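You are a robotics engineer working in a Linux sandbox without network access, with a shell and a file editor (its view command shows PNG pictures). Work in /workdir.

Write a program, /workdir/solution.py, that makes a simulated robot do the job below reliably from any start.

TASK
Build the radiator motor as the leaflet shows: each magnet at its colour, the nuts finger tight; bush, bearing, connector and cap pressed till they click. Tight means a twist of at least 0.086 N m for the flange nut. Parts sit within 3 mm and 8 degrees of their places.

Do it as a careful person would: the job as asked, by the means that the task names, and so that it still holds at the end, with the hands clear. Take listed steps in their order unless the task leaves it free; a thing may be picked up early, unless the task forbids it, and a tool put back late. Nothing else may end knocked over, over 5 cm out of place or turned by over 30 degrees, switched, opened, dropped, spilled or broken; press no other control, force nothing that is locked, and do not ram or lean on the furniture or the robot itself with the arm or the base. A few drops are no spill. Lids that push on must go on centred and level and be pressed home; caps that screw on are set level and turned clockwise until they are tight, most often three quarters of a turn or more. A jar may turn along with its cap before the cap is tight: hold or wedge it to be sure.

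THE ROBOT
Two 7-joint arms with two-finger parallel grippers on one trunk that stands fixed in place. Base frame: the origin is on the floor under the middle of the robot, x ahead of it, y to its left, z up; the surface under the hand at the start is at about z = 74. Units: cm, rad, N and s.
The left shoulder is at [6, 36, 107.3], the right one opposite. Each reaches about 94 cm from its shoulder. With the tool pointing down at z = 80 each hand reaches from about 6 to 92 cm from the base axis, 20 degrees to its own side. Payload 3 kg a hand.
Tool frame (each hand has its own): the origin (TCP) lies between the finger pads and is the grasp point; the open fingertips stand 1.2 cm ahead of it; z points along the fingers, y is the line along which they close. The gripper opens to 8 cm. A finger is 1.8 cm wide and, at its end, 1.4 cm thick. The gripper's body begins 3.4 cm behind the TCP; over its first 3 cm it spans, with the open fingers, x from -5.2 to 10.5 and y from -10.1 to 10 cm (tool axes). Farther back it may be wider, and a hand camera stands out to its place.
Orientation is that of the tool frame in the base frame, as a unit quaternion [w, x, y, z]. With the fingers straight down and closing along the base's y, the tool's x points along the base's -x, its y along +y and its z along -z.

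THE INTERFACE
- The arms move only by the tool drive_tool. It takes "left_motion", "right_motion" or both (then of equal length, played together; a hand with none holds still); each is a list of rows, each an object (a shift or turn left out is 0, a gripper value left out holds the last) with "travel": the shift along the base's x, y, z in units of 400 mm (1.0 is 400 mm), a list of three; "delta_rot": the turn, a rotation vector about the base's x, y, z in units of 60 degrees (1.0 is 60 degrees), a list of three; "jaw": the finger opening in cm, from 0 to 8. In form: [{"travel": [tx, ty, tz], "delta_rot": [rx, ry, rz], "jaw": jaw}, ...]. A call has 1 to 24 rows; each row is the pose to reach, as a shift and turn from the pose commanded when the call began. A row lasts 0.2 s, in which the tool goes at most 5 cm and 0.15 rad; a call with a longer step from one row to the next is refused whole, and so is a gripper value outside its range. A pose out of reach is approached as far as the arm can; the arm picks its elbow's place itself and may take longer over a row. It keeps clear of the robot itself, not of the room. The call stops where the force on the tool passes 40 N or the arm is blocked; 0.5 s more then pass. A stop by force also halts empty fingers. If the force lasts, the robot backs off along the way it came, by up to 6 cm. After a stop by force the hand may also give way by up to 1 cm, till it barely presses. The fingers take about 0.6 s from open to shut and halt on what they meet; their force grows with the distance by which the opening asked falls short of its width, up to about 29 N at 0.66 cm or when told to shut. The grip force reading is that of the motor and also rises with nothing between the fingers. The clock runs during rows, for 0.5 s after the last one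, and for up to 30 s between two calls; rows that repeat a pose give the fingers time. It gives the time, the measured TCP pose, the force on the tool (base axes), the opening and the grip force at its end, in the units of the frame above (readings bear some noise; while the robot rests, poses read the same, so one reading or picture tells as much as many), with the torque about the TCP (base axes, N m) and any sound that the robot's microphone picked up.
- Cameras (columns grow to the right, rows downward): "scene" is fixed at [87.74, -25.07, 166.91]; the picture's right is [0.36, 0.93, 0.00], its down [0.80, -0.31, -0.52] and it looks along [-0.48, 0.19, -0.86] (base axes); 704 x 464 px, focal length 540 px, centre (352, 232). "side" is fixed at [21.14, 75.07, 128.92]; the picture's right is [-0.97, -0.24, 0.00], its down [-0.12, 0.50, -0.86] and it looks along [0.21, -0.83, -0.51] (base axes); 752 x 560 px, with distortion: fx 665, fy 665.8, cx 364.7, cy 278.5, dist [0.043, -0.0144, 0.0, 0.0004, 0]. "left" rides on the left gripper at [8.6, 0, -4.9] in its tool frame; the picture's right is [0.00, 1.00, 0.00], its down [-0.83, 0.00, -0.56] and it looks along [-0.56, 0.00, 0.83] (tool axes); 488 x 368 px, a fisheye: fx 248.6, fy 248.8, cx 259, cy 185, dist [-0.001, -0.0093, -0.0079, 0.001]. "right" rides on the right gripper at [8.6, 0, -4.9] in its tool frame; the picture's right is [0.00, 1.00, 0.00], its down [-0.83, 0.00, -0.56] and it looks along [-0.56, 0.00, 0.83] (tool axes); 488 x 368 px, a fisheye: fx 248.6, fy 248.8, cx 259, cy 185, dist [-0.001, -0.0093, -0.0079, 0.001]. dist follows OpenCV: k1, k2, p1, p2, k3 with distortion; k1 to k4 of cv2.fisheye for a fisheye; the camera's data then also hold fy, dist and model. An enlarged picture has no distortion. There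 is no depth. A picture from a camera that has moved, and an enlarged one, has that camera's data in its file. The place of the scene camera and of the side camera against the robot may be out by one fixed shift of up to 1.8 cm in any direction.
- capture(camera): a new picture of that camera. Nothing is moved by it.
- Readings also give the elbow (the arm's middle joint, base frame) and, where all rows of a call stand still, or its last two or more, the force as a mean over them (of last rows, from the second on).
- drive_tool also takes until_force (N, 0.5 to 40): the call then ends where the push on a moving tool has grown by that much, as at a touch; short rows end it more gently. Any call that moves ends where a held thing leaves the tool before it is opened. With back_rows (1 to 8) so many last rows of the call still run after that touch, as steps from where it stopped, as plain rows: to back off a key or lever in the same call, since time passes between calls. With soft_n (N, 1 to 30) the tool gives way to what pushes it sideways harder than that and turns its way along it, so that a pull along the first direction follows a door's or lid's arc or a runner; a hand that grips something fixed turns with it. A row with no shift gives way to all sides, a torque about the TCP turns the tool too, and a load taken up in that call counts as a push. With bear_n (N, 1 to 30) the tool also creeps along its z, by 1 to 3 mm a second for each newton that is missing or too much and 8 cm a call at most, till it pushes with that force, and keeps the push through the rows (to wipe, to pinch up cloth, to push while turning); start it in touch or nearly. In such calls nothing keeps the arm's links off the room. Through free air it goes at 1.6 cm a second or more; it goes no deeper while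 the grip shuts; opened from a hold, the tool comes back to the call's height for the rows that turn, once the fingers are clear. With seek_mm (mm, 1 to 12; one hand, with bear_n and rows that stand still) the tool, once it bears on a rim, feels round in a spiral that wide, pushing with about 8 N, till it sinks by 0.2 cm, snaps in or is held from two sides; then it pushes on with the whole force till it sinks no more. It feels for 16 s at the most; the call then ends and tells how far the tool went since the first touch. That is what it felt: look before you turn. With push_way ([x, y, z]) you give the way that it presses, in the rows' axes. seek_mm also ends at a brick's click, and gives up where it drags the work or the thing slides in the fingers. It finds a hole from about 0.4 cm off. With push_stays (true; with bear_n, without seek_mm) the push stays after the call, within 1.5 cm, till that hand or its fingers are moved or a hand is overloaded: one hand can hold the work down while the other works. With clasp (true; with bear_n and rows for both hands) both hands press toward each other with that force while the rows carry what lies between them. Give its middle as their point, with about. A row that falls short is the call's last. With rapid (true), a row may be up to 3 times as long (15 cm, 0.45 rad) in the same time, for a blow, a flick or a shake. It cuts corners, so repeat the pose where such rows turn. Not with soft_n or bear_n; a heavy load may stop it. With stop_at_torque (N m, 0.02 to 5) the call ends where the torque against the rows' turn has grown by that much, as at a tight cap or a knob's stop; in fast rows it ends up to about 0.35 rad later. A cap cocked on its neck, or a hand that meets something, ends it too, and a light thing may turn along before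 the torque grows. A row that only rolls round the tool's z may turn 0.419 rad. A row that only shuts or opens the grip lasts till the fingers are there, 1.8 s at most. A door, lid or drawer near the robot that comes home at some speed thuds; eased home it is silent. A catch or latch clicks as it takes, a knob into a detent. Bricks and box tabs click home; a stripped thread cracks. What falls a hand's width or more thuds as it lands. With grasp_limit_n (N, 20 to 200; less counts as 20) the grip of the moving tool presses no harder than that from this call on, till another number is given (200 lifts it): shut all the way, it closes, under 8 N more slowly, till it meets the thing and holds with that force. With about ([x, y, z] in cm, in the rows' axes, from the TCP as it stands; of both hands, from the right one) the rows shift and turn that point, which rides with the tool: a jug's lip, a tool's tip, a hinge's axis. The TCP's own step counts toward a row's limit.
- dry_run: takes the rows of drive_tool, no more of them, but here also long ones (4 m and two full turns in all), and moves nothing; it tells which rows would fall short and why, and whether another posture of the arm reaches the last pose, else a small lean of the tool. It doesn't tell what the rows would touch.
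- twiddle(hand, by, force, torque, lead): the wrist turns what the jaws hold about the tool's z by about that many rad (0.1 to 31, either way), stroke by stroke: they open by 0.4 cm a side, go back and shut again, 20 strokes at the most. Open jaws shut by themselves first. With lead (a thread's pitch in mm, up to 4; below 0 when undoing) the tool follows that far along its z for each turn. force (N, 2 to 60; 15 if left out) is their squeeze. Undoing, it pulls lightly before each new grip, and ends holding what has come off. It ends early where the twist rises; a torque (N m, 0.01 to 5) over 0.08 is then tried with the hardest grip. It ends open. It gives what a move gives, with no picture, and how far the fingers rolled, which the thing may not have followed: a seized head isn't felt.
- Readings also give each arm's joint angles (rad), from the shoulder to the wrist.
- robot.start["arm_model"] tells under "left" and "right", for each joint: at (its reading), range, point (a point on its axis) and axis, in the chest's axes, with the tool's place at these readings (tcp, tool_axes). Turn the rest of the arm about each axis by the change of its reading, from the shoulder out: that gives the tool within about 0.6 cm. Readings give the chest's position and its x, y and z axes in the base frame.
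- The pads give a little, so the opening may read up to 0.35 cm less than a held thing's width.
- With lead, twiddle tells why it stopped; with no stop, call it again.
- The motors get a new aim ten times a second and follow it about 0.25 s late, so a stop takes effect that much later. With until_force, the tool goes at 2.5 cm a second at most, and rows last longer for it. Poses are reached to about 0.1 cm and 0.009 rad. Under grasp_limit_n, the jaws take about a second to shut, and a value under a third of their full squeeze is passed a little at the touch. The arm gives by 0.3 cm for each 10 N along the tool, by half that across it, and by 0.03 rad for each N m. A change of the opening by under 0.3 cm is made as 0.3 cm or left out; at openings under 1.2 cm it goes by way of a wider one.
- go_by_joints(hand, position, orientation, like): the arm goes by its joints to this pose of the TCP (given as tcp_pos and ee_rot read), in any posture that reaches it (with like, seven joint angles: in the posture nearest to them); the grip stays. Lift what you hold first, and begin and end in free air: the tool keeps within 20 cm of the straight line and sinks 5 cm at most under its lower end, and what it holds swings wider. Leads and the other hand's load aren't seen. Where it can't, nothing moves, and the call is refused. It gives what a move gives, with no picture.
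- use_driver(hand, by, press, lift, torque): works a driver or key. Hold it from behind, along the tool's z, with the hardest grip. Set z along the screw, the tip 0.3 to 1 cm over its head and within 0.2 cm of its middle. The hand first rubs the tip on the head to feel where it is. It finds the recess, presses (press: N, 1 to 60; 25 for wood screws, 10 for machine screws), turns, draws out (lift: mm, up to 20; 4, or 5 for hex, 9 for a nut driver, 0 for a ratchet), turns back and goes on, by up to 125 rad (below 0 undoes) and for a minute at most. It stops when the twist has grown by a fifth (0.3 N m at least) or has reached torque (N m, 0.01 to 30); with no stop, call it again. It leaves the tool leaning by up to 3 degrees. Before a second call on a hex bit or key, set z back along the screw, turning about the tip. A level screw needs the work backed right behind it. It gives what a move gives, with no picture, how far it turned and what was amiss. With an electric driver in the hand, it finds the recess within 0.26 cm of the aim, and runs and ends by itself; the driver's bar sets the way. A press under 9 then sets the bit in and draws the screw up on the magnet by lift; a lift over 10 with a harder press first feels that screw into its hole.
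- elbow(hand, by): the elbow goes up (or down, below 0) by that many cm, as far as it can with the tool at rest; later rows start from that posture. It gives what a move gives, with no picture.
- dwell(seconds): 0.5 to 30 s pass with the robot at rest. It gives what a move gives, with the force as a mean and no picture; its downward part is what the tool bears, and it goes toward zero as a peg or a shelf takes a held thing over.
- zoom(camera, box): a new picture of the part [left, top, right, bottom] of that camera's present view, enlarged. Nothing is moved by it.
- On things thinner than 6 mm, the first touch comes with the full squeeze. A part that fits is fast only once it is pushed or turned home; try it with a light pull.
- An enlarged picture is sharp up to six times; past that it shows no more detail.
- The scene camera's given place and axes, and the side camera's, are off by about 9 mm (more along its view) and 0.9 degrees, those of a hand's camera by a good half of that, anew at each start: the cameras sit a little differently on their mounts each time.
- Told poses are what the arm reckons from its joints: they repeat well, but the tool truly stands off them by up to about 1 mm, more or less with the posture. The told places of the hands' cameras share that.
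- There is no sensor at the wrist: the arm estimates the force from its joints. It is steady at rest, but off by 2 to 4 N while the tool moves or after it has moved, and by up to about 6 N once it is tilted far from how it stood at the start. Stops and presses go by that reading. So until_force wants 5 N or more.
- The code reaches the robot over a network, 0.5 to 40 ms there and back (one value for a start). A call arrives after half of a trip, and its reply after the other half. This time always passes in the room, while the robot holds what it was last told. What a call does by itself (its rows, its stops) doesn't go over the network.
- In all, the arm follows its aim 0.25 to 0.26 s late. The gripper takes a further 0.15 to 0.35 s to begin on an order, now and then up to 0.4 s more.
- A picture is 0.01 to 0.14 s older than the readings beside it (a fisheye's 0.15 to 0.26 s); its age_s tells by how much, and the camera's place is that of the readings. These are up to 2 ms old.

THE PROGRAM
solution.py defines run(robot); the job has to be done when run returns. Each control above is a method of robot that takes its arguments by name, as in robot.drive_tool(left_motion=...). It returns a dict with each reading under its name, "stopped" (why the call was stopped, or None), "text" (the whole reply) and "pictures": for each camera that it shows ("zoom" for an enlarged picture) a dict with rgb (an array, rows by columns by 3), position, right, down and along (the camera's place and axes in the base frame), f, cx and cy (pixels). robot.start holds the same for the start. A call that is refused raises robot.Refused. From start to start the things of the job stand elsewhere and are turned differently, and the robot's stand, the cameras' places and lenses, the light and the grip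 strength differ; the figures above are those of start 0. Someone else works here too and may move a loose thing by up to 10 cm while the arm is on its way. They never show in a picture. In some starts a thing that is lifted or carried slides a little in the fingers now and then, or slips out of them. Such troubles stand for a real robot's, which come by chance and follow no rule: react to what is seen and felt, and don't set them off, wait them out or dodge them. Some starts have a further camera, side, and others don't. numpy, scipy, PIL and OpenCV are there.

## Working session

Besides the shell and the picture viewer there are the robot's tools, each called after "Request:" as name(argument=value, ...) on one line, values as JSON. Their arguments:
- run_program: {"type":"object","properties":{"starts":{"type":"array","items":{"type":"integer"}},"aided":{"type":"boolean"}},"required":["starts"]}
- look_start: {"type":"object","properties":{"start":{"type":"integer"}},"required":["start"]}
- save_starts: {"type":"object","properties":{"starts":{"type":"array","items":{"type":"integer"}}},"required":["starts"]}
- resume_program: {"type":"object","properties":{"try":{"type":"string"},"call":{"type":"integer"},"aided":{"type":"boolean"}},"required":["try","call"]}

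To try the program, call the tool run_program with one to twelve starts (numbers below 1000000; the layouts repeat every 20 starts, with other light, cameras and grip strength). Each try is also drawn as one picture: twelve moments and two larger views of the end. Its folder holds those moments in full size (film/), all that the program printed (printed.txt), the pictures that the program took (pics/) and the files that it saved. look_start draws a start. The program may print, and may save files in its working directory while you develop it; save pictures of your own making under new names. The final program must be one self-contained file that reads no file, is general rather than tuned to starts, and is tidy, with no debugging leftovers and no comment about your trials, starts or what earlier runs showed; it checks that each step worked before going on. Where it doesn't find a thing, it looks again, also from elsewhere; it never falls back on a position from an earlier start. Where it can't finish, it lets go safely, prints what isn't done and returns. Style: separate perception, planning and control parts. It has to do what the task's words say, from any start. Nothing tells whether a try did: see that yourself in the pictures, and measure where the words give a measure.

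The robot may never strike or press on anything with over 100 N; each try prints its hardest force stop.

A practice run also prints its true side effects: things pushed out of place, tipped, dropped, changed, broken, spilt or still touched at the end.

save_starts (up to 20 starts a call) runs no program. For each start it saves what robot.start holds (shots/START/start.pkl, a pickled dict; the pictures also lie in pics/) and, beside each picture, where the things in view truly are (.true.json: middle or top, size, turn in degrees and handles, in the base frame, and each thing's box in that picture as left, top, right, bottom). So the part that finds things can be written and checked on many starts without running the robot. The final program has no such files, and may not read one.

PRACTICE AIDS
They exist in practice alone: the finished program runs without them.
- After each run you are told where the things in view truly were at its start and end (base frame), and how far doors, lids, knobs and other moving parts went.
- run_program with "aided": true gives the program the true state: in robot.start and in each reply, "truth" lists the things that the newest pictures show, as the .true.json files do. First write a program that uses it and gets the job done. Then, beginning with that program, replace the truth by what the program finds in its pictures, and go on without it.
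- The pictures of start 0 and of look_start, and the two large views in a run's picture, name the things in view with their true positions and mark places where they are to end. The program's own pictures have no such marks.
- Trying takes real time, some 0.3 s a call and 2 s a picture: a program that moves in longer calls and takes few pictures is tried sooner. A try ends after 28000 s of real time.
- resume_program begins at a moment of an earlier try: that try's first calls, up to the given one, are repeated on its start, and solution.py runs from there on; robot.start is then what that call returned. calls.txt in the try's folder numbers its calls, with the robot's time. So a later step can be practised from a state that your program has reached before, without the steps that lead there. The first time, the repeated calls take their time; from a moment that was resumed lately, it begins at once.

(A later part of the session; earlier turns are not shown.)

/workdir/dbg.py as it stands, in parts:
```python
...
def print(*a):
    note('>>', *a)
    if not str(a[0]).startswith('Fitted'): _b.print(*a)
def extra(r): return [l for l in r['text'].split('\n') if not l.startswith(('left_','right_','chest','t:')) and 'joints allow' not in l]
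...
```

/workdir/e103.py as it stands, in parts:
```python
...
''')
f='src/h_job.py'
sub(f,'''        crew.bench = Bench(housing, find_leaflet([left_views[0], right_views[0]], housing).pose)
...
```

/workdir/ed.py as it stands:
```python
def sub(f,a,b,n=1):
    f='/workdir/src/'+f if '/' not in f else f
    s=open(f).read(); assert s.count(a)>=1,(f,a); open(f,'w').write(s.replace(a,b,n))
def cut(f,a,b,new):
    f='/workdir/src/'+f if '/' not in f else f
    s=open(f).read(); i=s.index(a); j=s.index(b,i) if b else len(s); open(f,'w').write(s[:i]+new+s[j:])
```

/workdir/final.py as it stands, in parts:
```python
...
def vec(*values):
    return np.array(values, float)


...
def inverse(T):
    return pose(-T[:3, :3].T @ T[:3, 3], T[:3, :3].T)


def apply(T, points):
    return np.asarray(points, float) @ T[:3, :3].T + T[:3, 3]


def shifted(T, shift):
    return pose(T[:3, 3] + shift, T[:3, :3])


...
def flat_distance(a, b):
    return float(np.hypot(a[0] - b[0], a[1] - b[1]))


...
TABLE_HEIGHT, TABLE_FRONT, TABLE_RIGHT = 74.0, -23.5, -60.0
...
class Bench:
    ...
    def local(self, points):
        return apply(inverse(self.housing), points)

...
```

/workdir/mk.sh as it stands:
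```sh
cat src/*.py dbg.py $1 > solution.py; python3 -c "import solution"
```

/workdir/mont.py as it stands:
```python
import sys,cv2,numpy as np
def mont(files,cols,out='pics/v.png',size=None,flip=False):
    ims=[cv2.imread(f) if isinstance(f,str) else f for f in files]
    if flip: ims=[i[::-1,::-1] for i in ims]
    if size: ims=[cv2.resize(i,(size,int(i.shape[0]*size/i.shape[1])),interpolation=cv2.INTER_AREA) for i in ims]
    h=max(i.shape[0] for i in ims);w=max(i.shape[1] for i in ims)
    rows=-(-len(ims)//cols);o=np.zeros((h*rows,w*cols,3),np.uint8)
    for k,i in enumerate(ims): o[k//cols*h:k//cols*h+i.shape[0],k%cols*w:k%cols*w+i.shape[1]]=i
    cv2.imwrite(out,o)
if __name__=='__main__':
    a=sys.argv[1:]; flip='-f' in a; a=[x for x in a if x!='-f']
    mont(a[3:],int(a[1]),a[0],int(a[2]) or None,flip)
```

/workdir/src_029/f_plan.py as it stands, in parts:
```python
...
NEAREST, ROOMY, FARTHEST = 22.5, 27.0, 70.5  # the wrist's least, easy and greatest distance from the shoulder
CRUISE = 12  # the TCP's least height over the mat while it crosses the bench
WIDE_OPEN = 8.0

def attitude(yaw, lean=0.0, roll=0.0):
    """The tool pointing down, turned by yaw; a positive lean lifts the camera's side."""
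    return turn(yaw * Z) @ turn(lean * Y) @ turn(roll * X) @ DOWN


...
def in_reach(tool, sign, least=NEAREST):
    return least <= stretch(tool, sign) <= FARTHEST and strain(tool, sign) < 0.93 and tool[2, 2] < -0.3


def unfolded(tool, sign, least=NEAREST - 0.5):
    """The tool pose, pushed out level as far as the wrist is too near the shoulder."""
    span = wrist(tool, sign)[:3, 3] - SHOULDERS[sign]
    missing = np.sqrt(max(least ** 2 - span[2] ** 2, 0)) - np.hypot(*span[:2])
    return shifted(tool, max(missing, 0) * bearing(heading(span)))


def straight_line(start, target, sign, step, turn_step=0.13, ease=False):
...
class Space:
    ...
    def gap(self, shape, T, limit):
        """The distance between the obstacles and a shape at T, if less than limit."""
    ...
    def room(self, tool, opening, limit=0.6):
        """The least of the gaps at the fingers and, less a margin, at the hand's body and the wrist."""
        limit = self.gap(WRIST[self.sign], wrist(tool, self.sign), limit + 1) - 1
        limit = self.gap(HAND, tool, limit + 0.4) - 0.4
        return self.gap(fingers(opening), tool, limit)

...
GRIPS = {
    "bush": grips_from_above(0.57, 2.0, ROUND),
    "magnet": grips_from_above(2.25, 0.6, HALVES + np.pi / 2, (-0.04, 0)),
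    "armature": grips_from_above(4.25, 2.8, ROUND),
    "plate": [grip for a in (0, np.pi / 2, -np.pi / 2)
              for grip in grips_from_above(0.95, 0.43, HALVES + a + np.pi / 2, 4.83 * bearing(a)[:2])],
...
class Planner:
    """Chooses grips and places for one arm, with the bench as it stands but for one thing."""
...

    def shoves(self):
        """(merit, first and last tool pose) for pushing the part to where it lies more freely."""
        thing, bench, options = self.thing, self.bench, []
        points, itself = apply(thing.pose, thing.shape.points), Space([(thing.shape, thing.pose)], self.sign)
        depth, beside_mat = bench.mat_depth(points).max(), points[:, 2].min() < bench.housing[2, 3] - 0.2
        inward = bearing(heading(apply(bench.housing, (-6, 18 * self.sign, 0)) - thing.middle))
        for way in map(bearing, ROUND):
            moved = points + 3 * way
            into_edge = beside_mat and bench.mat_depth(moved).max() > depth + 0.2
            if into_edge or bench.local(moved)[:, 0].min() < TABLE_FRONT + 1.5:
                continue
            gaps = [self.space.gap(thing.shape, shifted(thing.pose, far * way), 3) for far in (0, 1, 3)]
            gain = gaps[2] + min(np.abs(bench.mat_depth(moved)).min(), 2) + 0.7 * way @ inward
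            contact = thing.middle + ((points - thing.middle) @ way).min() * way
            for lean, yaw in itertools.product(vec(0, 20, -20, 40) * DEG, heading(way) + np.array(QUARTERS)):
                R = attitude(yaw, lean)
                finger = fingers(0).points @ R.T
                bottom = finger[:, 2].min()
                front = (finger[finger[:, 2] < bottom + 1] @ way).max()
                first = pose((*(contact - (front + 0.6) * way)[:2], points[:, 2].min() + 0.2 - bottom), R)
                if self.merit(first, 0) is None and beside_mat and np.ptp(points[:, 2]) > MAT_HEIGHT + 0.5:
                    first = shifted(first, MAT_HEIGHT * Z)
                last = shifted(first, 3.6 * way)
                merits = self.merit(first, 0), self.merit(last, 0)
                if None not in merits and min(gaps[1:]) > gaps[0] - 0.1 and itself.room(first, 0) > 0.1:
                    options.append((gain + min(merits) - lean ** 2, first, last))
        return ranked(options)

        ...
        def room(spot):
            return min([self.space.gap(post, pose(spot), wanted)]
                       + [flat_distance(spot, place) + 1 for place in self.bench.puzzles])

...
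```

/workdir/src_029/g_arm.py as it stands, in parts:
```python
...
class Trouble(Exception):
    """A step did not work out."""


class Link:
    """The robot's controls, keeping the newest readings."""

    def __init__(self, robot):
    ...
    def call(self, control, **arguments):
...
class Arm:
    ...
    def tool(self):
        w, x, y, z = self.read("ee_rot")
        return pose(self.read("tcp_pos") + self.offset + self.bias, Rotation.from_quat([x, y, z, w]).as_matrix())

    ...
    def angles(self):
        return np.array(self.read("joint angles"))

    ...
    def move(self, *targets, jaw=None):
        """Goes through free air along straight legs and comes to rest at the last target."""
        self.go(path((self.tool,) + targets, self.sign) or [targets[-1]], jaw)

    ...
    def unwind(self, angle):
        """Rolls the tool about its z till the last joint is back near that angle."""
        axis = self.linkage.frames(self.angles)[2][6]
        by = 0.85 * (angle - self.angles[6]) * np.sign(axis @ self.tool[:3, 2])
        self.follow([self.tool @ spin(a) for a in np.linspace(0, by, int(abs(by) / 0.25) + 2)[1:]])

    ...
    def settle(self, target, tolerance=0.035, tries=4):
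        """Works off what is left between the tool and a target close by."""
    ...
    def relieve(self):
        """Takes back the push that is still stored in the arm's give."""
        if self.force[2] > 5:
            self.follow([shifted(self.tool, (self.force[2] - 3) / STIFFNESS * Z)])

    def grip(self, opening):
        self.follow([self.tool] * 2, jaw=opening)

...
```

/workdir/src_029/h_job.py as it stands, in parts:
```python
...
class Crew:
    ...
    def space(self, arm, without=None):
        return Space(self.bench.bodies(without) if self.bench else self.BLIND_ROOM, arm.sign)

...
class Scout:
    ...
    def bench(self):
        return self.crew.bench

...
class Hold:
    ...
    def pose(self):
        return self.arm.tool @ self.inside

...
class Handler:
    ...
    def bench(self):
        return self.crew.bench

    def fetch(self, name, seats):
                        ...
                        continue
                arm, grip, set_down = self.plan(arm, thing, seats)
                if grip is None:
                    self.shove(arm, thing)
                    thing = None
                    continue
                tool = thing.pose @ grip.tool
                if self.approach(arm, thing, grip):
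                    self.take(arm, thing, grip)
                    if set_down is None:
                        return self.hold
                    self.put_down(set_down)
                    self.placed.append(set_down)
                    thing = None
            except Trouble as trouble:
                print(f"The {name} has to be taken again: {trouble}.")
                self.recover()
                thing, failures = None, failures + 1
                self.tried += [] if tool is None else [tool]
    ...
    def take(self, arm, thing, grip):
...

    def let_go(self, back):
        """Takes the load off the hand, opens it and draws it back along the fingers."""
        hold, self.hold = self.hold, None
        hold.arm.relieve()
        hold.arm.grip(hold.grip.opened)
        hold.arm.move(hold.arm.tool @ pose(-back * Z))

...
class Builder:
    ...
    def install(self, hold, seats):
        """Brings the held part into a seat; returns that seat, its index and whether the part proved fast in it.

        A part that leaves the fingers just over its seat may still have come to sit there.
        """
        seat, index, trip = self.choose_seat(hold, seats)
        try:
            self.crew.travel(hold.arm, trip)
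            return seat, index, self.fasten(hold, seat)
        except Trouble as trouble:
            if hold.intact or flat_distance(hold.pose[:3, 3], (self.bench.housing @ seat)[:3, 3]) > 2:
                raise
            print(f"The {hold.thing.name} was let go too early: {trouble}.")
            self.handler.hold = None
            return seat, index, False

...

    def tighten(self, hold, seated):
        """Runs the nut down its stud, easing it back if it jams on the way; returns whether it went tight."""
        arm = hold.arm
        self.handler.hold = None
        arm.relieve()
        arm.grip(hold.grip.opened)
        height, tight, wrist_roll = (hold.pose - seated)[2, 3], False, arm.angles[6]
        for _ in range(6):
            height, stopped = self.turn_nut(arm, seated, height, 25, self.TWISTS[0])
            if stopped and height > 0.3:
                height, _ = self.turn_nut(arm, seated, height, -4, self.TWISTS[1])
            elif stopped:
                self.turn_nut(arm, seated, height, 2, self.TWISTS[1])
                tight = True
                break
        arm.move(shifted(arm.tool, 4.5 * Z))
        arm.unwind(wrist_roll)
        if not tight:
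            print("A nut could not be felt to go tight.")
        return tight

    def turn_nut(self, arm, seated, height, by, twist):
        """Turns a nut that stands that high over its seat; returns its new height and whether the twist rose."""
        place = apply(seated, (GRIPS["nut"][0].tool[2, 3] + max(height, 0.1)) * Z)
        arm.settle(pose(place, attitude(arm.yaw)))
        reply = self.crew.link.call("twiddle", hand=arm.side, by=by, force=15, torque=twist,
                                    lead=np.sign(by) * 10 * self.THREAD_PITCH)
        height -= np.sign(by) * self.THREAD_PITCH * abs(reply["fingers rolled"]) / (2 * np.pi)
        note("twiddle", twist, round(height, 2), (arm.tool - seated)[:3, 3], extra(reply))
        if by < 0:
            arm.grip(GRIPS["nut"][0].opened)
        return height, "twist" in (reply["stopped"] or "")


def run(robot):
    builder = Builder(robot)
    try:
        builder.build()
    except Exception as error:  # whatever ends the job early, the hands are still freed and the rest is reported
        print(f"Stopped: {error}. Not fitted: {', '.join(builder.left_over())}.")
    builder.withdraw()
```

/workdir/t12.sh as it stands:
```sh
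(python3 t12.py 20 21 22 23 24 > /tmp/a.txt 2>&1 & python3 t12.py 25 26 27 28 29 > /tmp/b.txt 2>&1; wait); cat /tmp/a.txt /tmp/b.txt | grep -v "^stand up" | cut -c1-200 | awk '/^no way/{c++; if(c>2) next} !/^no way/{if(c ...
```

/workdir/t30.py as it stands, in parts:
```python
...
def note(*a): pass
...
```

```bash
cd /workdir; cat > e50.py <<'E'
from ed import *
sub('g_arm.py','''    """A step did not work out."""
''','''    """A step did not work out."""


class Gone(Trouble):
    """A part is no longer where it was put."""
''')
sub('h_job.py','''                    self.take(arm, thing, grip)
                    if set_down is None:''','''                    self.take(arm, thing, grip)
                    self.draw_in()
                    if set_down is None:''')
sub('h_job.py','''    def let_go(self, back):''','''    def draw_in(self):
        """Brings a part that was taken near the table's edge in over the bench, before it is lifted high."""
        hold = self.hold
        leg = Planner(self.bench, hold.thing, hold.arm.sign).way_in(hold.arm.tool, hold.arm.opening)
        if leg:
            hold.arm.move(*leg)
            note("drawn in", (leg[1] - leg[0])[:3, 3], hold.arm.tool[:3, 3], hold.arm.angles)

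    def let_go(self, back):''')
sub('f_plan.py','''    def shoves(self):''','''    def way_in(self, tool, opening):
        """The ends of a low leg that takes the part, held at that tool pose, away from the table's edges, or None."""
        x, y, _ = self.bench.local(self.thing.middle)
        inward = np.maximum(vec(TABLE_FRONT + BRINK - x, TABLE_RIGHT + BRINK - y, 0), 0)
        inside = inverse(tool) @ self.thing.pose
        for height in (3, 4.5, 6) if np.linalg.norm(inward) > 1.5 else ():
            first, last = shifted(tool, height * Z), shifted(tool, height * Z + inward)
            if all(in_reach(T, self.sign, NEAREST - 0.5) and self.space.room(T, opening) > 0.5
                   and self.space.gap(self.thing.shape, T @ inside, 0.8) > 0.7
                   for T in [first] + straight_line(first, last, self.sign, 1)):
                return first, last
        return None

    def shoves(self):''')
sub('f_plan.py','''WIDE_OPEN = 8.0''','''BRINK = 11  # the width of the strip along the table's edges over which no part is to be lifted high
WIDE_OPEN = 8.0''')
sub('h_job.py','''            if hold.intact or flat_distance(hold.pose[:3, 3], (self.bench.housing @ seat)[:3, 3]) > 2:
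                raise''','''            away = flat_distance(hold.pose[:3, 3], (self.bench.housing @ seat)[:3, 3])
            if hold.intact or away > 2 or isinstance(trouble, Gone):
                raise''')
cut('h_job.py','    def tighten(','def run(robot)','''    def tighten(self, hold, seated):
        """Runs the nut down its stud, easing it back if it jams on the way; returns whether it went tight."""
        arm = hold.arm
        arm.relieve()
        arm.grip(hold.grip.opened)
        height, tight, wrist_roll = (hold.pose - seated)[2, 3], False, arm.angles[6]
        for _ in range(6):
            height, stop = self.turn_nut(arm, seated, height, 25, self.TWISTS[0])
            if "twist" in stop and height > 0.3:
                height, stop = self.turn_nut(arm, seated, height, -4, self.TWISTS[1])
            elif "twist" in stop:
                self.turn_nut(arm, seated, height, 2, self.TWISTS[1])
                tight = True
            if tight or "hold nothing" in stop:
                break
        arm.move(shifted(arm.tool, 4.5 * Z))
        arm.unwind(wrist_roll)
        if "hold nothing" in stop:
            raise Gone("it has come off its stud")
        self.handler.hold = None
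        if not tight:
            print("A nut could not be felt to go tight.")
        return tight

    def turn_nut(self, arm, seated, height, by, twist):
        """Turns a nut that stands that high over its seat; returns its new height and why the turning stopped."""
        place = apply(seated, (GRIPS["nut"][0].tool[2, 3] + max(height, 0.1)) * Z)
        arm.settle(pose(place, attitude(arm.yaw)))
        reply = self.crew.link.call("twiddle", hand=arm.side, by=by, force=15, torque=twist,
                                    lead=np.sign(by) * 10 * self.THREAD_PITCH)
        height -= np.sign(by) * self.THREAD_PITCH * abs(reply["fingers rolled"]) / (2 * np.pi)
        note("twiddle", twist, round(height, 2), (arm.tool - seated)[:3, 3], extra(reply))
        if by < 0:
            arm.grip(GRIPS["nut"][0].opened)
        return height, reply["stopped"] or ""


''')
E
python3 e50.py; sh final.sh; cat t12.py; grep -h -B3 -A3 "passed its limit at 40 N (the readings" runs/0[12]*/notes.txt | grep -B3 -A3 twiddle | cut -c1-200 | head -20
```

```text
2688 lines; longest 120
unused ['_', 'run']
undefined set()
# chain the planned ways through a whole build, with a stand-in for the robot that only tracks joints
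from dev import *
start=pickle.load(open('shots/10/start.pkl','rb'))
class FakeArm:
    def __init__(s,side):
        s.side,s.sign=side,1 if side=='left' else -1
        s.linkage=Linkage(start['arm_model'][side],pose(start['chest position']),s.sign)
        s.angles=np.array(start[side+'_joint angles']); s.opening=8; s.swings=0; s.trail=[]
    @property
    def tool(s): return s.linkage.frames(s.angles)[0]
    def reaches(s,*t): return True
    error=Arm.error; retrace=Arm.retrace
    def go(s,poses,jaw=None):
        s.angles=functools.reduce(lambda q,T: (lambda r: q if r is None else r)(s.linkage.solve(q,T)),poses,s.angles); s.most=max(getattr(s,'most',0),abs(s.angles[2])); s.opening=s.opening if jaw is None else jaw
    def move(s,*t): s.go(path((s.tool,)+t,s.sign))
    def swing(s,t,p): s.angles=s.angles if abs(s.angles[1])<0.05 and abs(p[1])<0.05 else p; s.swings+=1
def note_drift(*a): pass
for s in map(int,sys.argv[1:]):
    V,H=loadc(s); b=Bench(H,find_leaflet([V[0],V[5]],H))
    b.loose=[Thing(*a) for a in pickle.load(open(f'cache/loose{s}.pkl','rb'))]
    crew=Crew.__new__(Crew); crew.arms=[FakeArm('left'),FakeArm('right')]; crew.bench=crew.busy=None
    t0=time.time(); print('==',s,show(H)[:2])
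    for a in crew.arms: crew.park(a)
    crew.bench=b; scout=Scout(crew); hd=Handler(crew,scout); B=Builder.__new__(Builder); B.crew=crew
    for a in crew.arms:
        crew.travel(a,Trip(viewpoint(vec(50,0,74.9),41,0,26*DEG,CAMERA_LEAN-26*DEG)))
        for yaw,lean,d in ((0,34,26),(-45,5,22),(45,-5,22),(135,5,22)): crew.travel(a,Trip(viewpoint(apply(H,3*Z),d,-a.sign*yaw*DEG,lean*DEG),8))
    for x,y in Scout.PATCHES:
        p=apply(H,(x,y,0))
        try: scout.go_over(crew.arms_for(p)[0],p,33)
        except Trouble as e: print('patch',x,y,e)
    scout.inspect=lambda arm,thing,yaw: (scout.go_over(arm,thing.middle,20,yaw,thing),thing)[1]
    scout.confirm=lambda arm,thing: True
    for name,seats in leaflet_steps(QUARTERS[1::2]):
        while seats and any(t.name==name for t in b.loose):
            try:
                hd.placed=[]
                for k in range(5):
                    arm,t=hd.single_out([t for t in b.loose if t.name==name],seats)
                    arm,g,sd=hd.plan(arm,t,seats)
                    if g is None: raise Trouble('no grip')
                    hd.approach(arm,t,g); arm.move(t.pose@g.tool); arm.opening=g.width
                    hold=Hold(arm,t,g); b.loose.remove(t)
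                    if sd is None: break
                    crew.travel(arm,trip_down(sd,1.5,t,hold.inside)); arm.move(sd); hd.placed.append(sd)
                    T=hold.pose; axis=np.abs(T[2,:3]).argmax(); R=turn_between(T[:3,axis]*np.sign(T[2,axis]),Z)@T[:3,:3]
                    b.loose.append(Thing(name,pose(vec(*T[:2,3],H[2,3]+depth_below(R,t.shape.points)),R)).righted()); arm.move(arm.tool@pose(-3.5*Z))
                if k>1 or sd is not None: print('  MANY',name,k)
                seat,i,_t=B.choose_seat(hold,seats); B.crew.travel(hold.arm,_t); b.built.append(Thing(name,seat)); del seats[i]
            except Trouble as e:
                print('  TROUBLE',name,t.middle.round(1),e); b.loose=[x for x in b.loose if x is not t]; seats.pop()
    print('swings',[a.swings for a in crew.arms],[round(float(a.most),2) for a in crew.arms],round(time.time()-t0))
[688 v148] down 0 [-0.04  0.06  0.61] [ 0.8 -0.8  0.6] 1.12
[692 v148] twiddle 0.13 0.3 [ 0.   -0.02  1.94] ['fingers rolled: 18.85', 'strokes: 7']
[694 v148] twiddle 0.13 0.05 [-0.01 -0.04  1.61] ['fingers rolled: 15.708', 'strokes: 6']
[699 v148] twiddle 0.13 -0.0 [-0.01 -0.02  1.56] ['stops so far: 1, the hardest at 40 N', 'stopped: the force on the tool passed its limit at 40 N (the readings are from after the stop); the commanded
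[700 v148] twiddle 0.13 -0.0 [-0.01 -0.03  1.55] ['stops so far: 1, the hardest at 40 N', 'fingers rolled: 0.035', 'strokes: 2', 'stopped: the twist at the wrist rose to the torque asked for']
[701 v148] twiddle 0.15 -0.04 [-0.04 -0.02  1.54] ['stops so far: 1, the hardest at 40 N', 'fingers rolled: 2.007', 'strokes: 4']
[704 v149] motor [-0.06 -0.05  0.1  -0.15 -0.21  0.66] 0.54
```

```bash
cd /workdir; export OMP_NUM_THREADS=1; sh mk.sh; sed -i 's/                    hold=Hold(arm,t,g); b.loose.remove(t)/                    hold=Hold(arm,t,g); b.loose.remove(t); hd.hold=hold; p0=arm.tool[:3,3]; hd.draw_in(); e=b.local(t.middle)[0]-TABLE_FRONT; (e<9.5) and print("  edge",name,round(e,1),(arm.tool[:3,3]-p0).round(1))/' t12.py; cat dev.py | head -20; sh t12.sh | grep -v "^drawn in"
```

```text
import glob,pickle,time,sys,os
_src=''.join(open(f).read() for f in sorted(glob.glob('/workdir/src/*.py')))
exec(compile(_src,'ALL','exec'))
from mont import mont
np.set_printoptions(suppress=True,linewidth=200,precision=3)
def load(run,tag=None,hand=None,mount=None):
    out=[]
    for p in pickle.load(open(glob.glob(f'/workdir/runs/{run}*/views.pkl')[0],'rb')):
        if (tag is None or p['tag']==tag) and (hand is None or p['hand']==hand):
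            m=MOUNT if mount is None else mount[p['hand']]
            v=View(p,m,p['opening']); v.hand=p['hand']; v.tag=p['tag']; out.append(v)
    return out
def draw(view,items,others=(),k=1,gain=None,flip=True):
    g=gain or min(2.5,230/np.percentile(view.rgb,97))
    im=np.clip(view.rgb[...,::-1]*g,0,255).astype(np.uint8)
    im=cv2.resize(im,None,fx=k,fy=k,interpolation=cv2.INTER_CUBIC)
    for (shape,T),c in zip(items,[(0,255,0),(255,0,255),(255,255,0),(0,0,255)]*9):
        _,px,_=visible_edges(shape,T,view,others)
        for p in px: cv2.circle(im,tuple(np.round(((p+.5)*k-.5)*16).astype(int)),14,c,-1,cv2.LINE_AA,4)
    return np.ascontiguousarray(im[::-1,::-1]) if flip else im
== 20 [51.98 -2.  ]
  edge bush 8.9 [2.1 0.  3. ]
no way left [34.992 10.341 86.223] [37.581 14.047 79.533] [ -0. -28.   0.] [ 0.599  0.169  0.165  2.428 -0.154  1.032 -0.112]
no way left [34.992 10.341 86.223] [37.886 14.047 79.622] [ -0. -24.   0.] [ 0.599  0.169  0.165  2.428 -0.154  1.032 -0.112]
  ...3
  edge red magnet 4.3 [6.7 0.  3. ]
no way left [42.599 10.832 87.085] [37.611 14.056 79.533] [  0.013 -28.      0.   ] [ 0.568  0.28   0.076  2.226 -0.143  1.12  -0.136]
no way left [42.599 10.832 87.085] [37.951 14.056 79.533] [  0.013 -28.      0.   ] [ 0.568  0.28   0.076  2.226 -0.143  1.12  -0.136]
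  ...6
  MANY red magnet 2
  edge blue magnet 3.4 [7.6 0.  3. ]
  edge armature 5.1 [ 5.9 -0.   3. ]
  edge brush 5.9 [5.1 0.  3. ]
  edge spacer 2.7 [ 8.3 -0.   3. ]
  edge nut 2.3 [ 8.7 -0.   3. ]
  edge nut 4.5 [ 6.5 -0.   3. ]
  edge nut 5.2 [5.8 0.  3. ]
  edge connector 4.3 [ 6.7 -0.   3. ]
no way right [ 40.546 -13.968  76.365] [ 39.478 -14.314  78.665] [210.  52.   0.] [ 1.102  0.453 -0.494  2.458  0.667  0.627 -3.127]
  MANY connector 2
swings [2, 4] [0.46, 0.89] 40
== 21 [47.1  -2.04]
  edge red magnet 7.3 [ 3.7 -0.   3. ]
  edge blue magnet 2.9 [8.1 0.  3. ]
  edge brush 9.1 [ 1.9 -0.   3. ]
  edge brush 4.8 [ 6.2 -0.   3. ]
  edge bearing 4.0 [ 7. -0.  3.]
  edge nut 6.8 [ 4.2 -0.   3. ]
  edge connector 1.2 [0. 0. 0.]
swings [0, 3] [0.44, 0.67] 28
== 22 [52.17 -1.94]
no way left [34.508  8.157 86.542] [38.094 12.069 79.79 ] [ -0. -24.   0.] [ 0.723  0.186  0.091  2.389 -0.141  1.051 -0.126]
no way left [34.508  8.157 86.542] [37.766 12.069 79.79 ] [ -0. -24.   0.] [ 0.723  0.186  0.091  2.389 -0.141  1.051 -0.126]
  ...3
  edge blue magnet 3.7 [7.3 0.  4.5]
no way left [42.605  8.741 87.24 ] [38.048 12.061 79.79 ] [  0.02 -24.     0.  ] [ 0.556  0.307  0.126  2.18  -0.159  1.143 -0.126]
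no way left [42.605  8.741 87.24 ] [38.083 12.061 79.702] [  0.02 -28.     0.  ] [ 0.556  0.307  0.126  2.18  -0.159  1.143 -0.126]
  ...6
  MANY blue magnet 2
  edge armature 5.0 [6. 0. 3.]
  edge spacer 3.5 [7.5 0.  3. ]
  edge nut 3.3 [ 7.7 -0.   3. ]
  edge nut 2.7 [8.3 0.  3. ]
swings [2, 4] [0.62, 0.86] 32
== 23 [47.22  2.98]
  edge red magnet 9.1 [1.9 0.  3. ]
  edge blue magnet 3.6 [7.4 0.  3. ]
  edge brush 4.7 [6.3 0.  3. ]
  edge brush 3.9 [ 7.1 -0.   3. ]
  edge nut 9.4 [ 1.6 -0.   3. ]
  edge cap 3.5 [ 7.5 -0.   3. ]
  MANY connector 2
swings [4, 7] [0.61, 0.72] 40
== 24 [47.    3.12]
  edge red magnet 7.4 [3.6 0.  3. ]
  edge red magnet 7.2 [ 3.8 -0.   3. ]
  edge blue magnet 5.1 [5.9 0.  3. ]
  MANY blue magnet 2
  edge brush 4.5 [ 6.5 -0.   3. ]
swings [2, 4] [0.75, 1.11] 18
== 25 [52.14 -1.95]
  edge red magnet 3.4 [7.6 0.  3. ]
  edge brush 2.9 [ 8.1 -0.   3. ]
  MANY brush 2
  edge bearing 7.7 [ 3.3 -0.   3. ]
  edge nut 3.3 [ 7.7 -0.   3. ]
  edge cap 2.5 [8.4 0.  3. ]
  MANY connector 2
swings [3, 4] [0.88, 0.64] 34
== 26 [ 52.04 -11.99]
  edge red magnet 1.6 [ 9.4 -0.   3. ]
  edge red magnet 7.7 [3.3 0.  3. ]
  edge blue magnet 7.7 [3.3 0.  3. ]
  edge armature 8.4 [ 2.6 -0.   3. ]
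  edge brush 7.4 [3.6 0.  3. ]
  edge bearing 4.3 [ 6.7 -0.   3. ]
  MANY connector 2
swings [0, 0] [0.49, 0.62] 24
== 27 [47.1   8.01]
  edge red magnet 3.1 [7.9 0.  4.5]
  edge red magnet 7.3 [ 3.7 -0.   3. ]
  edge blue magnet 8.8 [2.2 0.  3. ]
  edge connector 2.8 [ 8.2 -0.   3. ]
swings [5, 2] [1.01, 0.67] 11
== 28 [47.06  3.11]
  edge red magnet 7.3 [3.7 0.  3. ]
  edge blue magnet 2.9 [8.1 0.  3. ]
  edge brush 3.1 [ 7.9 -0.   3. ]
  edge nut 3.8 [ 7.2 -0.   3. ]
  edge nut 8.6 [ 2.4 -0.   3. ]
no way right [29.004 -6.198 87.002] [ 33.076 -11.736  79.714] [-30. -28.   0.] [ 1.481  0.142 -0.518  2.465 -0.045  1.031 -0.199]
no way right [29.004 -6.198 87.002] [ 33.345 -11.891  79.803] [-30. -24.   0.] [ 1.481  0.142 -0.518  2.465 -0.045  1.031 -0.199]
  ...4
  edge connector 3.9 [ 7.1 -0.   3. ]
  MANY connector 2
swings [1, 4] [0.59, 0.93] 27
== 29 [52.14 -2.07]
  edge bush 4.2 [ 6.8 -0.   3. ]
  edge red magnet 7.3 [ 3.7 -0.   3. ]
  edge bearing 2.3 [ 8.7 -0.   3. ]
swings [0, 5] [0.58, 0.76] 26
```

```bash
cd /workdir; export OMP_NUM_THREADS=1; cat > e51.py <<'E'
from ed import *
cut('h_job.py','    def draw_in(self)','    def let_go(self','''    def draw_in(self):
        """Brings a part that was taken near the table's edge in over the bench, before it is lifted high."""
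        arm = self.hold.arm
        for tool in Planner(self.bench, self.hold.thing, arm.sign).way_in(arm.tool, arm.opening):
            arm.move(tool)
            note("drawn in", arm.tool[:3, 3], arm.angles)

''')
cut('f_plan.py','    def way_in(self','    def shoves(self','''    def way_in(self, tool, opening):
        """The ends of a low leg that takes the part, held at that tool pose, away from the table's edges, if any."""
        x, y, _ = self.bench.local(self.thing.middle)
        inward = np.maximum(vec(TABLE_FRONT + BRINK - x, TABLE_RIGHT + BRINK - y, 0), 0)
        if np.linalg.norm(inward) < 1.5:
            return []
        inside = inverse(tool) @ self.thing.pose
        for aside, height in itertools.product((0, 0.6, -0.6), (3, 4.5, 6)):
            first = unfolded(shifted(tool, height * Z), self.sign)
            last = shifted(tool, height * Z + inward + aside * np.cross(Z, inward))
            if all(in_reach(T, self.sign, NEAREST - 0.8) and self.space.room(T, opening) > 0.5
                   and self.space.gap(self.thing.shape, T @ inside, 0.8) > 0.7
                   for T in [first] + straight_line(first, last, self.sign, 1)):
                return [first, last]
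        return []

''')
E
python3 e51.py; sh final.sh; sh mk.sh; sh t12.sh | grep -v "^drawn in" | grep -v "^no way\|\.\.\." | grep -v "  3\.\? *\]" 
```

```text
2690 lines; longest 120
unused ['_', 'run']
undefined set()
== 20 [51.98 -2.  ]
  MANY red magnet 2
  MANY connector 2
swings [2, 4] [0.46, 0.89] 41
== 21 [47.1  -2.04]
  edge connector 1.2 [0. 0. 0.]
swings [0, 3] [0.44, 0.67] 28
== 22 [52.17 -1.94]
  edge blue magnet 3.7 [7.3 0.  4.5]
  MANY blue magnet 2
  edge armature 5.0 [6. 0. 3.]
swings [2, 4] [0.62, 0.86] 33
== 23 [47.22  2.98]
  MANY connector 2
swings [4, 7] [0.61, 0.72] 40
== 24 [47.    3.12]
  MANY blue magnet 2
swings [2, 4] [0.75, 1.11] 18
== 25 [52.14 -1.95]
  MANY brush 2
  MANY connector 2
swings [3, 4] [0.88, 0.64] 36
== 26 [ 52.04 -11.99]
  MANY connector 2
swings [0, 0] [0.49, 0.62] 25
== 27 [47.1   8.01]
  edge red magnet 3.1 [7.9 0.  4.5]
swings [5, 2] [1.01, 0.67] 11
== 28 [47.06  3.11]
  MANY connector 2
swings [1, 4] [0.59, 0.93] 28
== 29 [52.14 -2.07]
swings [0, 5] [0.58, 0.76] 26
```

```bash
cd /workdir; export OMP_NUM_THREADS=1; sed 's/^def note_drift(\*a): pass/def note_drift(*a): pass\n_w=Planner.way_in\ndef _w2(self,tool,op):\n    r=_w(self,tool,op)\n    if not r and self.bench.local(self.thing.middle)[0]-TABLE_FRONT<9:\n        T=shifted(tool,3*Z); print("WHY",show(tool),wrist_angles(tool,self.sign)\/DEG,self.sign,[(round(stretch(shifted(T,k*X),self.sign),1),round(strain(shifted(T,k*X),self.sign),2),round(self.space.room(shifted(T,k*X),op),2)) for k in range(0,11,2)])\n    return r\nPlanner.way_in=_w2/' t12.py > t12b.py; python3 t12b.py 21 | grep WHY
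```

```text
WHY [ 25.14 -10.26  75.87 154.6   67.52 -33.94] [227.591 -23.999  -1.903] -1 [(np.float64(32.9), np.float64(0.81), 0.6), (np.float64(34.2), np.float64(0.82), 0.6), (np.float64(35.5), np.float64(0.84), np.float64(0.37)), (np.float64(36.9), np.float64(0.86), np.float64(-0.98)), (np.float64(38.3), np.float64(0.87), np.float64(-1.12)), (np.float64(39.7), np.float64(0.88), np.float64(-1.32))]
```

```bash
cd /workdir; cp -r src src_030; sh mk.sh
```

```text
(no output)
```

Request:
run_program(starts=[174,160,162,165,168,161])

```text
start 174: the program ran to its end; ended at 1810 s after 843 calls; force stops 0; side effects: none; picture: runs/030_start174/film.png
truly, at the start (base frame, cm): red field magnet middle [47.0, 34.6, 76.3], turned -96.0 degrees; blue field magnet middle [40.6, 27.5, 76.3], turned -90.0 degrees; red field magnet middle [40.0, 17.4, 76.3], turned -116.0 degrees; blue field magnet middle [31.7, 15.8, 75.4], turned 157.0 degrees; rewound armature middle [48.9, -12.4, 78.4], turned 68.0 degrees; brush plate middle [54.5, 18.5, 75.7], turned -90.0 degrees; carbon brush middle [31.0, 1.4, 74.5], turned -178.0 degrees; carbon brush middle [44.8, -41.6, 74.5], turned -7.0 degrees; carbon brush middle [67.5, -25.0, 74.5], turned -137.0 degrees; carbon brush middle [46.6, -23.7, 75.4], turned -86.0 degrees; nylon spacer middle [43.3, -22.6, 75.2], turned -110.0 degrees; motor end shield middle [60.9, 33.5, 75.7], turned -63.0 degrees; bronze bush middle [48.2, -37.1, 74.5], turned 63.0 degrees; shaft bearing middle [62.4, -19.9, 75.3], turned 173.0 degrees; flange nut middle [39.1, -13.0, 75.3], turned -90.0 degrees; flange nut middle [41.5, -18.8, 75.3], turned 100.0 degrees
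truly, at the end (base frame, cm): red field magnet middle [52.1, 7.1, 77.5], turned 91.0 degrees; blue field magnet middle [56.2, 3.0, 77.5], turned 0.0 degrees; red field magnet middle [52.1, -1.0, 77.5], turned -90.0 degrees; blue field magnet middle [48.1, 3.0, 77.5], turned -179.0 degrees; rewound armature middle [52.1, 3.0, 78.8], turned 82.0 degrees; brush plate middle [51.0, 3.0, 80.1], turned -90.0 degrees; carbon brush middle [52.2, 0.5, 80.1], turned -90.0 degrees; carbon brush middle [49.6, 3.1, 80.1], turned 1.0 degrees; carbon brush middle [54.7, 3.1, 80.2], turned 180.0 degrees; carbon brush middle [52.2, 5.6, 80.1], turned -90.0 degrees; nylon spacer middle [52.1, 3.0, 81.0], turned -78.0 degrees; motor end shield middle [51.9, 3.0, 81.7], turned -90.0 degrees; bronze bush middle [52.1, 3.0, 75.8], turned 109.0 degrees; shaft bearing middle [52.1, 3.0, 81.8], turned -157.0 degrees; flange nut middle [47.5, 6.9, 81.6], turned -74.0 degrees; flange nut middle [56.0, 7.6, 81.6], turned 109.0 degrees

start 160: the program ran to its end; ended at 2564 s after 1330 calls; force stops 0; side effects: none; picture: runs/030_start160/film.png
truly, at the start (base frame, cm): red field magnet middle [43.3, 31.3, 76.3], turned 77.0 degrees; blue field magnet middle [40.6, 22.5, 76.3], turned -90.0 degrees; red field magnet middle [32.8, 13.8, 74.7], turned 10.0 degrees; blue field magnet middle [31.9, 20.0, 75.4], turned -147.0 degrees; rewound armature middle [33.7, -7.0, 77.5], turned -2.0 degrees; brush plate middle [54.5, 13.5, 75.7], turned -90.0 degrees; carbon brush middle [57.2, -32.5, 75.4], turned -75.0 degrees; carbon brush middle [34.4, -0.4, 75.1], turned 177.0 degrees; carbon brush middle [63.6, -17.1, 75.4], turned -68.0 degrees; carbon brush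 middle [53.6, -22.2, 75.4], turned 164.0 degrees; nylon spacer middle [31.3, -32.4, 74.3], turned -118.0 degrees; motor end shield middle [59.5, 30.0, 75.7], turned -64.0 degrees; bronze bush middle [37.6, -40.8, 74.5], turned 112.0 degrees; shaft bearing middle [63.8, -29.0, 75.3], turned 56.0 degrees; flange nut middle [39.1, -18.0, 75.3], turned -90.0 degrees; flange nut middle [30.8, -19.7, 74.4], turned 4.0 degrees
truly, at the end (base frame, cm): red field magnet middle [52.1, 2.1, 77.5], turned 90.0 degrees; blue field magnet middle [48.1, -1.9, 77.5], turned -180.0 degrees; red field magnet middle [52.2, -6.0, 77.5], turned -90.0 degrees; blue field magnet middle [56.2, -2.0, 77.5], turned 0.0 degrees; rewound armature middle [52.1, -2.0, 78.8], turned -16.0 degrees; brush plate middle [51.1, -2.0, 80.1], turned -90.0 degrees; carbon brush middle [54.7, -2.0, 80.1], turned 180.0 degrees; carbon brush middle [52.1, -4.5, 80.1], turned -90.0 degrees; carbon brush middle [49.7, -1.9, 80.1], turned 0.0 degrees; carbon brush middle [52.2, 0.6, 80.1], turned -91.0 degrees; nylon spacer middle [52.1, -2.0, 81.0], turned -43.0 degrees; motor end shield middle [52.0, -2.0, 81.7], turned -90.0 degrees; bronze bush middle [52.1, -2.0, 75.8], turned 168.0 degrees; shaft bearing middle [52.1, -2.0, 81.8], turned 88.0 degrees; flange nut middle [56.0, -6.6, 81.6], turned -85.0 degrees; flange nut middle [47.5, 1.9, 81.6], turned 51.0 degrees
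The cap did not go in: the right arm was stopped: stopped in row 6 (right hand): the held thing left the tool; the commanded pose is now the measured one.
The cap did not go in: the right arm was stopped: stopped in row 6 (right hand): the held thing left the tool; the commanded pose is now the measured one.
The cap has to be taken again: the fingers did not close on it as planned.
The cap has to be taken again: there is no free way for the right hand.
The part was not set down as planned: there is no free spot within reach.
The part was not set down as planned: there is no free spot within reach.
Stopped: the cap could not be taken. Not fitted: 1 x cap, 1 x connector.

start 162: the program ran to its end; ended at 1910 s after 887 calls; force stops 0; side effects: none; picture: runs/030_start162/film.png
truly, at the start (base frame, cm): red field magnet middle [46.1, 31.7, 76.3], turned 81.0 degrees; blue field magnet middle [40.6, 22.5, 76.3], turned -90.0 degrees; red field magnet middle [40.6, 10.5, 76.3], turned -90.0 degrees; blue field magnet middle [32.4, 11.7, 74.6], turned -16.0 degrees; rewound armature middle [33.6, 0.6, 77.5], turned -64.0 degrees; brush plate middle [54.5, 13.5, 75.7], turned -90.0 degrees; carbon brush middle [38.8, -37.0, 75.4], turned -77.0 degrees; carbon brush middle [50.2, -35.1, 75.4], turned 90.0 degrees; carbon brush middle [51.0, -21.5, 75.4], turned 133.0 degrees; carbon brush middle [43.9, -15.4, 75.4], turned 19.0 degrees; nylon spacer middle [32.0, -44.9, 74.3], turned 117.0 degrees; motor end shield middle [63.0, 27.6, 75.7], turned 152.0 degrees; bronze bush middle [42.8, -21.7, 75.4], turned -89.0 degrees; shaft bearing middle [48.5, -42.1, 74.4], turned -125.0 degrees; flange nut middle [39.1, -18.0, 75.3], turned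 -90.0 degrees; flange nut middle [31.8, -19.0, 74.4], turned 136.0 degrees
truly, at the end (base frame, cm): red field magnet middle [52.1, 2.1, 77.5], turned 90.0 degrees; blue field magnet middle [48.1, -2.0, 77.5], turned 179.0 degrees; red field magnet middle [52.1, -6.0, 77.6], turned -90.0 degrees; blue field magnet middle [56.2, -2.0, 77.6], turned -1.0 degrees; rewound armature middle [52.1, -2.0, 78.8], turned -64.0 degrees; brush plate middle [51.0, -1.9, 80.1], turned -90.0 degrees; carbon brush middle [49.6, -1.9, 80.1], turned 179.0 degrees; carbon brush middle [54.7, -1.9, 80.1], turned -2.0 degrees; carbon brush middle [52.1, -4.5, 80.1], turned 90.0 degrees; carbon brush middle [52.2, 0.6, 80.1], turned 90.0 degrees; nylon spacer middle [52.1, -2.0, 81.0], turned -153.0 degrees; motor end shield middle [51.9, -2.0, 81.7], turned -90.0 degrees; bronze bush middle [52.1, -2.0, 75.8], turned -43.0 degrees; shaft bearing middle [52.1, -2.0, 81.8], turned -81.0 degrees; flange nut middle [55.9, -6.6, 81.6], turned -85.0 degrees; flange nut middle [47.5, 1.9, 81.6], turned 118.0 degrees
The bush has to be taken again: the bush is not where it was.

start 165: the program ran to its end; ended at 1825 s after 847 calls; force stops 0; side effects: none; picture: runs/030_start165/film.png
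truly, at the start (base frame, cm): red field magnet middle [51.7, 40.7, 75.4], turned 75.0 degrees; blue field magnet middle [40.6, 22.5, 76.3], turned -90.0 degrees; red field magnet middle [32.0, 13.7, 75.4], turned 63.0 degrees; blue field magnet middle [40.6, 16.5, 76.3], turned -90.0 degrees; rewound armature middle [40.3, 1.1, 78.4], turned 112.0 degrees; brush plate middle [54.5, 13.5, 75.7], turned -90.0 degrees; carbon brush middle [58.0, -39.4, 74.5], turned 6.0 degrees; carbon brush middle [31.6, -26.9, 74.5], turned 10.0 degrees; carbon brush middle [49.5, -41.6, 74.5], turned 90.0 degrees; carbon brush middle [39.9, -40.2, 74.5], turned 48.0 degrees; nylon spacer middle [49.5, -46.7, 74.3], turned 175.0 degrees; motor end shield middle [39.2, 36.3, 75.4], turned -132.0 degrees; bronze bush middle [38.5, -46.8, 74.5], turned 109.0 degrees; shaft bearing middle [36.2, -7.8, 75.3], turned 136.0 degrees; flange nut middle [39.1, -18.0, 75.3], turned -90.0 degrees; flange nut middle [32.0, -19.5, 74.4], turned 143.0 degrees
truly, at the end (base frame, cm): red field magnet middle [52.1, -6.0, 77.5], turned -90.0 degrees; blue field magnet middle [56.1, -2.0, 77.5], turned -1.0 degrees; red field magnet middle [52.1, 2.1, 77.5], turned 91.0 degrees; blue field magnet middle [48.1, -2.0, 77.5], turned 180.0 degrees; rewound armature middle [52.1, -2.0, 78.8], turned 106.0 degrees; brush plate middle [51.0, -2.0, 80.1], turned -90.0 degrees; carbon brush middle [49.6, -2.0, 80.1], turned 0.0 degrees; carbon brush middle [54.6, -2.0, 80.1], turned -1.0 degrees; carbon brush middle [52.1, 0.6, 80.1], turned 90.0 degrees; carbon brush middle [52.1, -4.4, 80.1], turned 90.0 degrees; nylon spacer middle [52.1, -2.0, 81.0], turned -140.0 degrees; motor end shield middle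 [51.9, -2.0, 81.7], turned -90.0 degrees; bronze bush middle [52.1, -2.0, 75.8], turned 77.0 degrees; shaft bearing middle [52.1, -2.0, 81.8], turned 136.0 degrees; flange nut middle [56.0, -6.6, 81.6], turned -93.0 degrees; flange nut middle [47.5, -5.8, 81.6], turned 149.0 degrees

start 168: the program ran to its end; ended at 1908 s after 902 calls; force stops 0; side effects: none; picture: runs/030_start168/film.png
truly, at the start (base frame, cm): red field magnet middle [46.7, 32.2, 76.3], turned 63.0 degrees; blue field magnet middle [35.6, 27.5, 76.3], turned -90.0 degrees; red field magnet middle [31.0, 9.0, 76.3], turned -173.0 degrees; blue field magnet middle [26.5, 28.7, 75.4], turned 12.0 degrees; rewound armature middle [53.5, -19.3, 78.4], turned 38.0 degrees; brush plate middle [49.1, 20.8, 75.7], turned -126.0 degrees; carbon brush middle [44.3, -16.6, 75.4], turned 12.0 degrees; carbon brush middle [43.6, -38.3, 74.5], turned -122.0 degrees; carbon brush middle [26.5, -22.5, 74.5], turned -110.0 degrees; carbon brush middle [27.3, -38.0, 74.5], turned 172.0 degrees; nylon spacer middle [36.9, -37.3, 74.3], turned 136.0 degrees; motor end shield middle [44.9, 42.1, 75.3], turned -90.0 degrees; bronze bush middle [53.0, -37.3, 74.5], turned 8.0 degrees; shaft bearing middle [68.4, -25.2, 74.4], turned -120.0 degrees; flange nut middle [34.1, -13.0, 75.3], turned -90.0 degrees; flange nut middle [27.3, -16.5, 74.4], turned 24.0 degrees
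truly, at the end (base frame, cm): red field magnet middle [47.1, 7.1, 77.5], turned 90.0 degrees; blue field magnet middle [43.1, 3.0, 77.5], turned 180.0 degrees; red field magnet middle [47.1, -1.1, 77.5], turned -90.0 degrees; blue field magnet middle [51.1, 3.0, 77.5], turned 0.0 degrees; rewound armature middle [47.1, 3.0, 78.8], turned 68.0 degrees; brush plate middle [46.0, 3.0, 80.1], turned -90.0 degrees; carbon brush middle [47.1, 5.6, 80.1], turned 90.0 degrees; carbon brush middle [47.2, 0.4, 80.1], turned -91.0 degrees; carbon brush middle [49.7, 3.0, 80.1], turned -180.0 degrees; carbon brush middle [44.6, 3.0, 80.1], turned 0.0 degrees; nylon spacer middle [47.1, 3.0, 81.0], turned -179.0 degrees; motor end shield middle [47.0, 3.0, 81.7], turned -90.0 degrees; bronze bush middle [47.1, 3.0, 75.8], turned 53.0 degrees; shaft bearing middle [47.1, 3.0, 81.8], turned -45.0 degrees; flange nut middle [51.0, 7.6, 81.6], turned -67.0 degrees; flange nut middle [42.5, 6.8, 81.6], turned 46.0 degrees

start 161: the program ran to its end; ended at 2010 s after 957 calls; force stops 0; side effects: none; picture: runs/030_start161/film.png
truly, at the start (base frame, cm): red field magnet middle [41.6, 30.5, 76.3], turned -37.0 degrees; blue field magnet middle [35.6, 22.5, 76.3], turned -90.0 degrees; red field magnet middle [30.8, 14.7, 76.3], turned 112.0 degrees; blue field magnet middle [26.5, 20.7, 75.4], turned -10.0 degrees; rewound armature middle [65.9, -33.1, 77.5], turned 79.0 degrees; brush plate middle [45.7, 13.1, 75.7], turned -105.0 degrees; carbon brush middle [46.6, -21.2, 75.4], turned -11.0 degrees; carbon brush middle [28.4, -19.8, 74.5], turned -161.0 degrees; carbon brush middle [32.7, -2.3, 75.4], turned 109.0 degrees; carbon brush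 middle [52.9, -38.2, 75.1], turned 114.0 degrees; nylon spacer middle [26.3, -35.9, 74.3], turned -115.0 degrees; motor end shield middle [59.1, 28.4, 75.7], turned -75.0 degrees; bronze bush middle [56.4, -28.7, 75.4], turned -54.0 degrees; shaft bearing middle [27.5, -15.9, 74.4], turned -128.0 degrees; flange nut middle [34.1, -18.0, 75.3], turned -90.0 degrees; flange nut middle [30.4, -24.0, 75.3], turned -34.0 degrees
truly, at the end (base frame, cm): red field magnet middle [47.1, 2.0, 77.5], turned 90.0 degrees; blue field magnet middle [43.1, -2.0, 77.5], turned 180.0 degrees; red field magnet middle [47.1, -6.0, 77.5], turned -90.0 degrees; blue field magnet middle [51.1, -2.0, 77.5], turned 0.0 degrees; rewound armature middle [47.1, -2.0, 78.8], turned 123.0 degrees; brush plate middle [46.0, -2.0, 80.1], turned -90.0 degrees; carbon brush middle [47.1, 0.5, 80.1], turned 90.0 degrees; carbon brush middle [49.6, -2.0, 80.1], turned -180.0 degrees; carbon brush middle [47.2, -4.5, 80.1], turned 90.0 degrees; carbon brush middle [44.6, -2.0, 80.1], turned 0.0 degrees; nylon spacer middle [47.1, -2.0, 81.0], turned -42.0 degrees; motor end shield middle [46.9, -2.0, 81.7], turned -90.0 degrees; bronze bush middle [47.1, -2.0, 75.8], turned 8.0 degrees; shaft bearing middle [47.1, -2.0, 81.8], turned -69.0 degrees; flange nut middle [42.5, 1.8, 81.6], turned -79.0 degrees; flange nut middle [51.0, 2.6, 81.6], turned -10.0 degrees
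```

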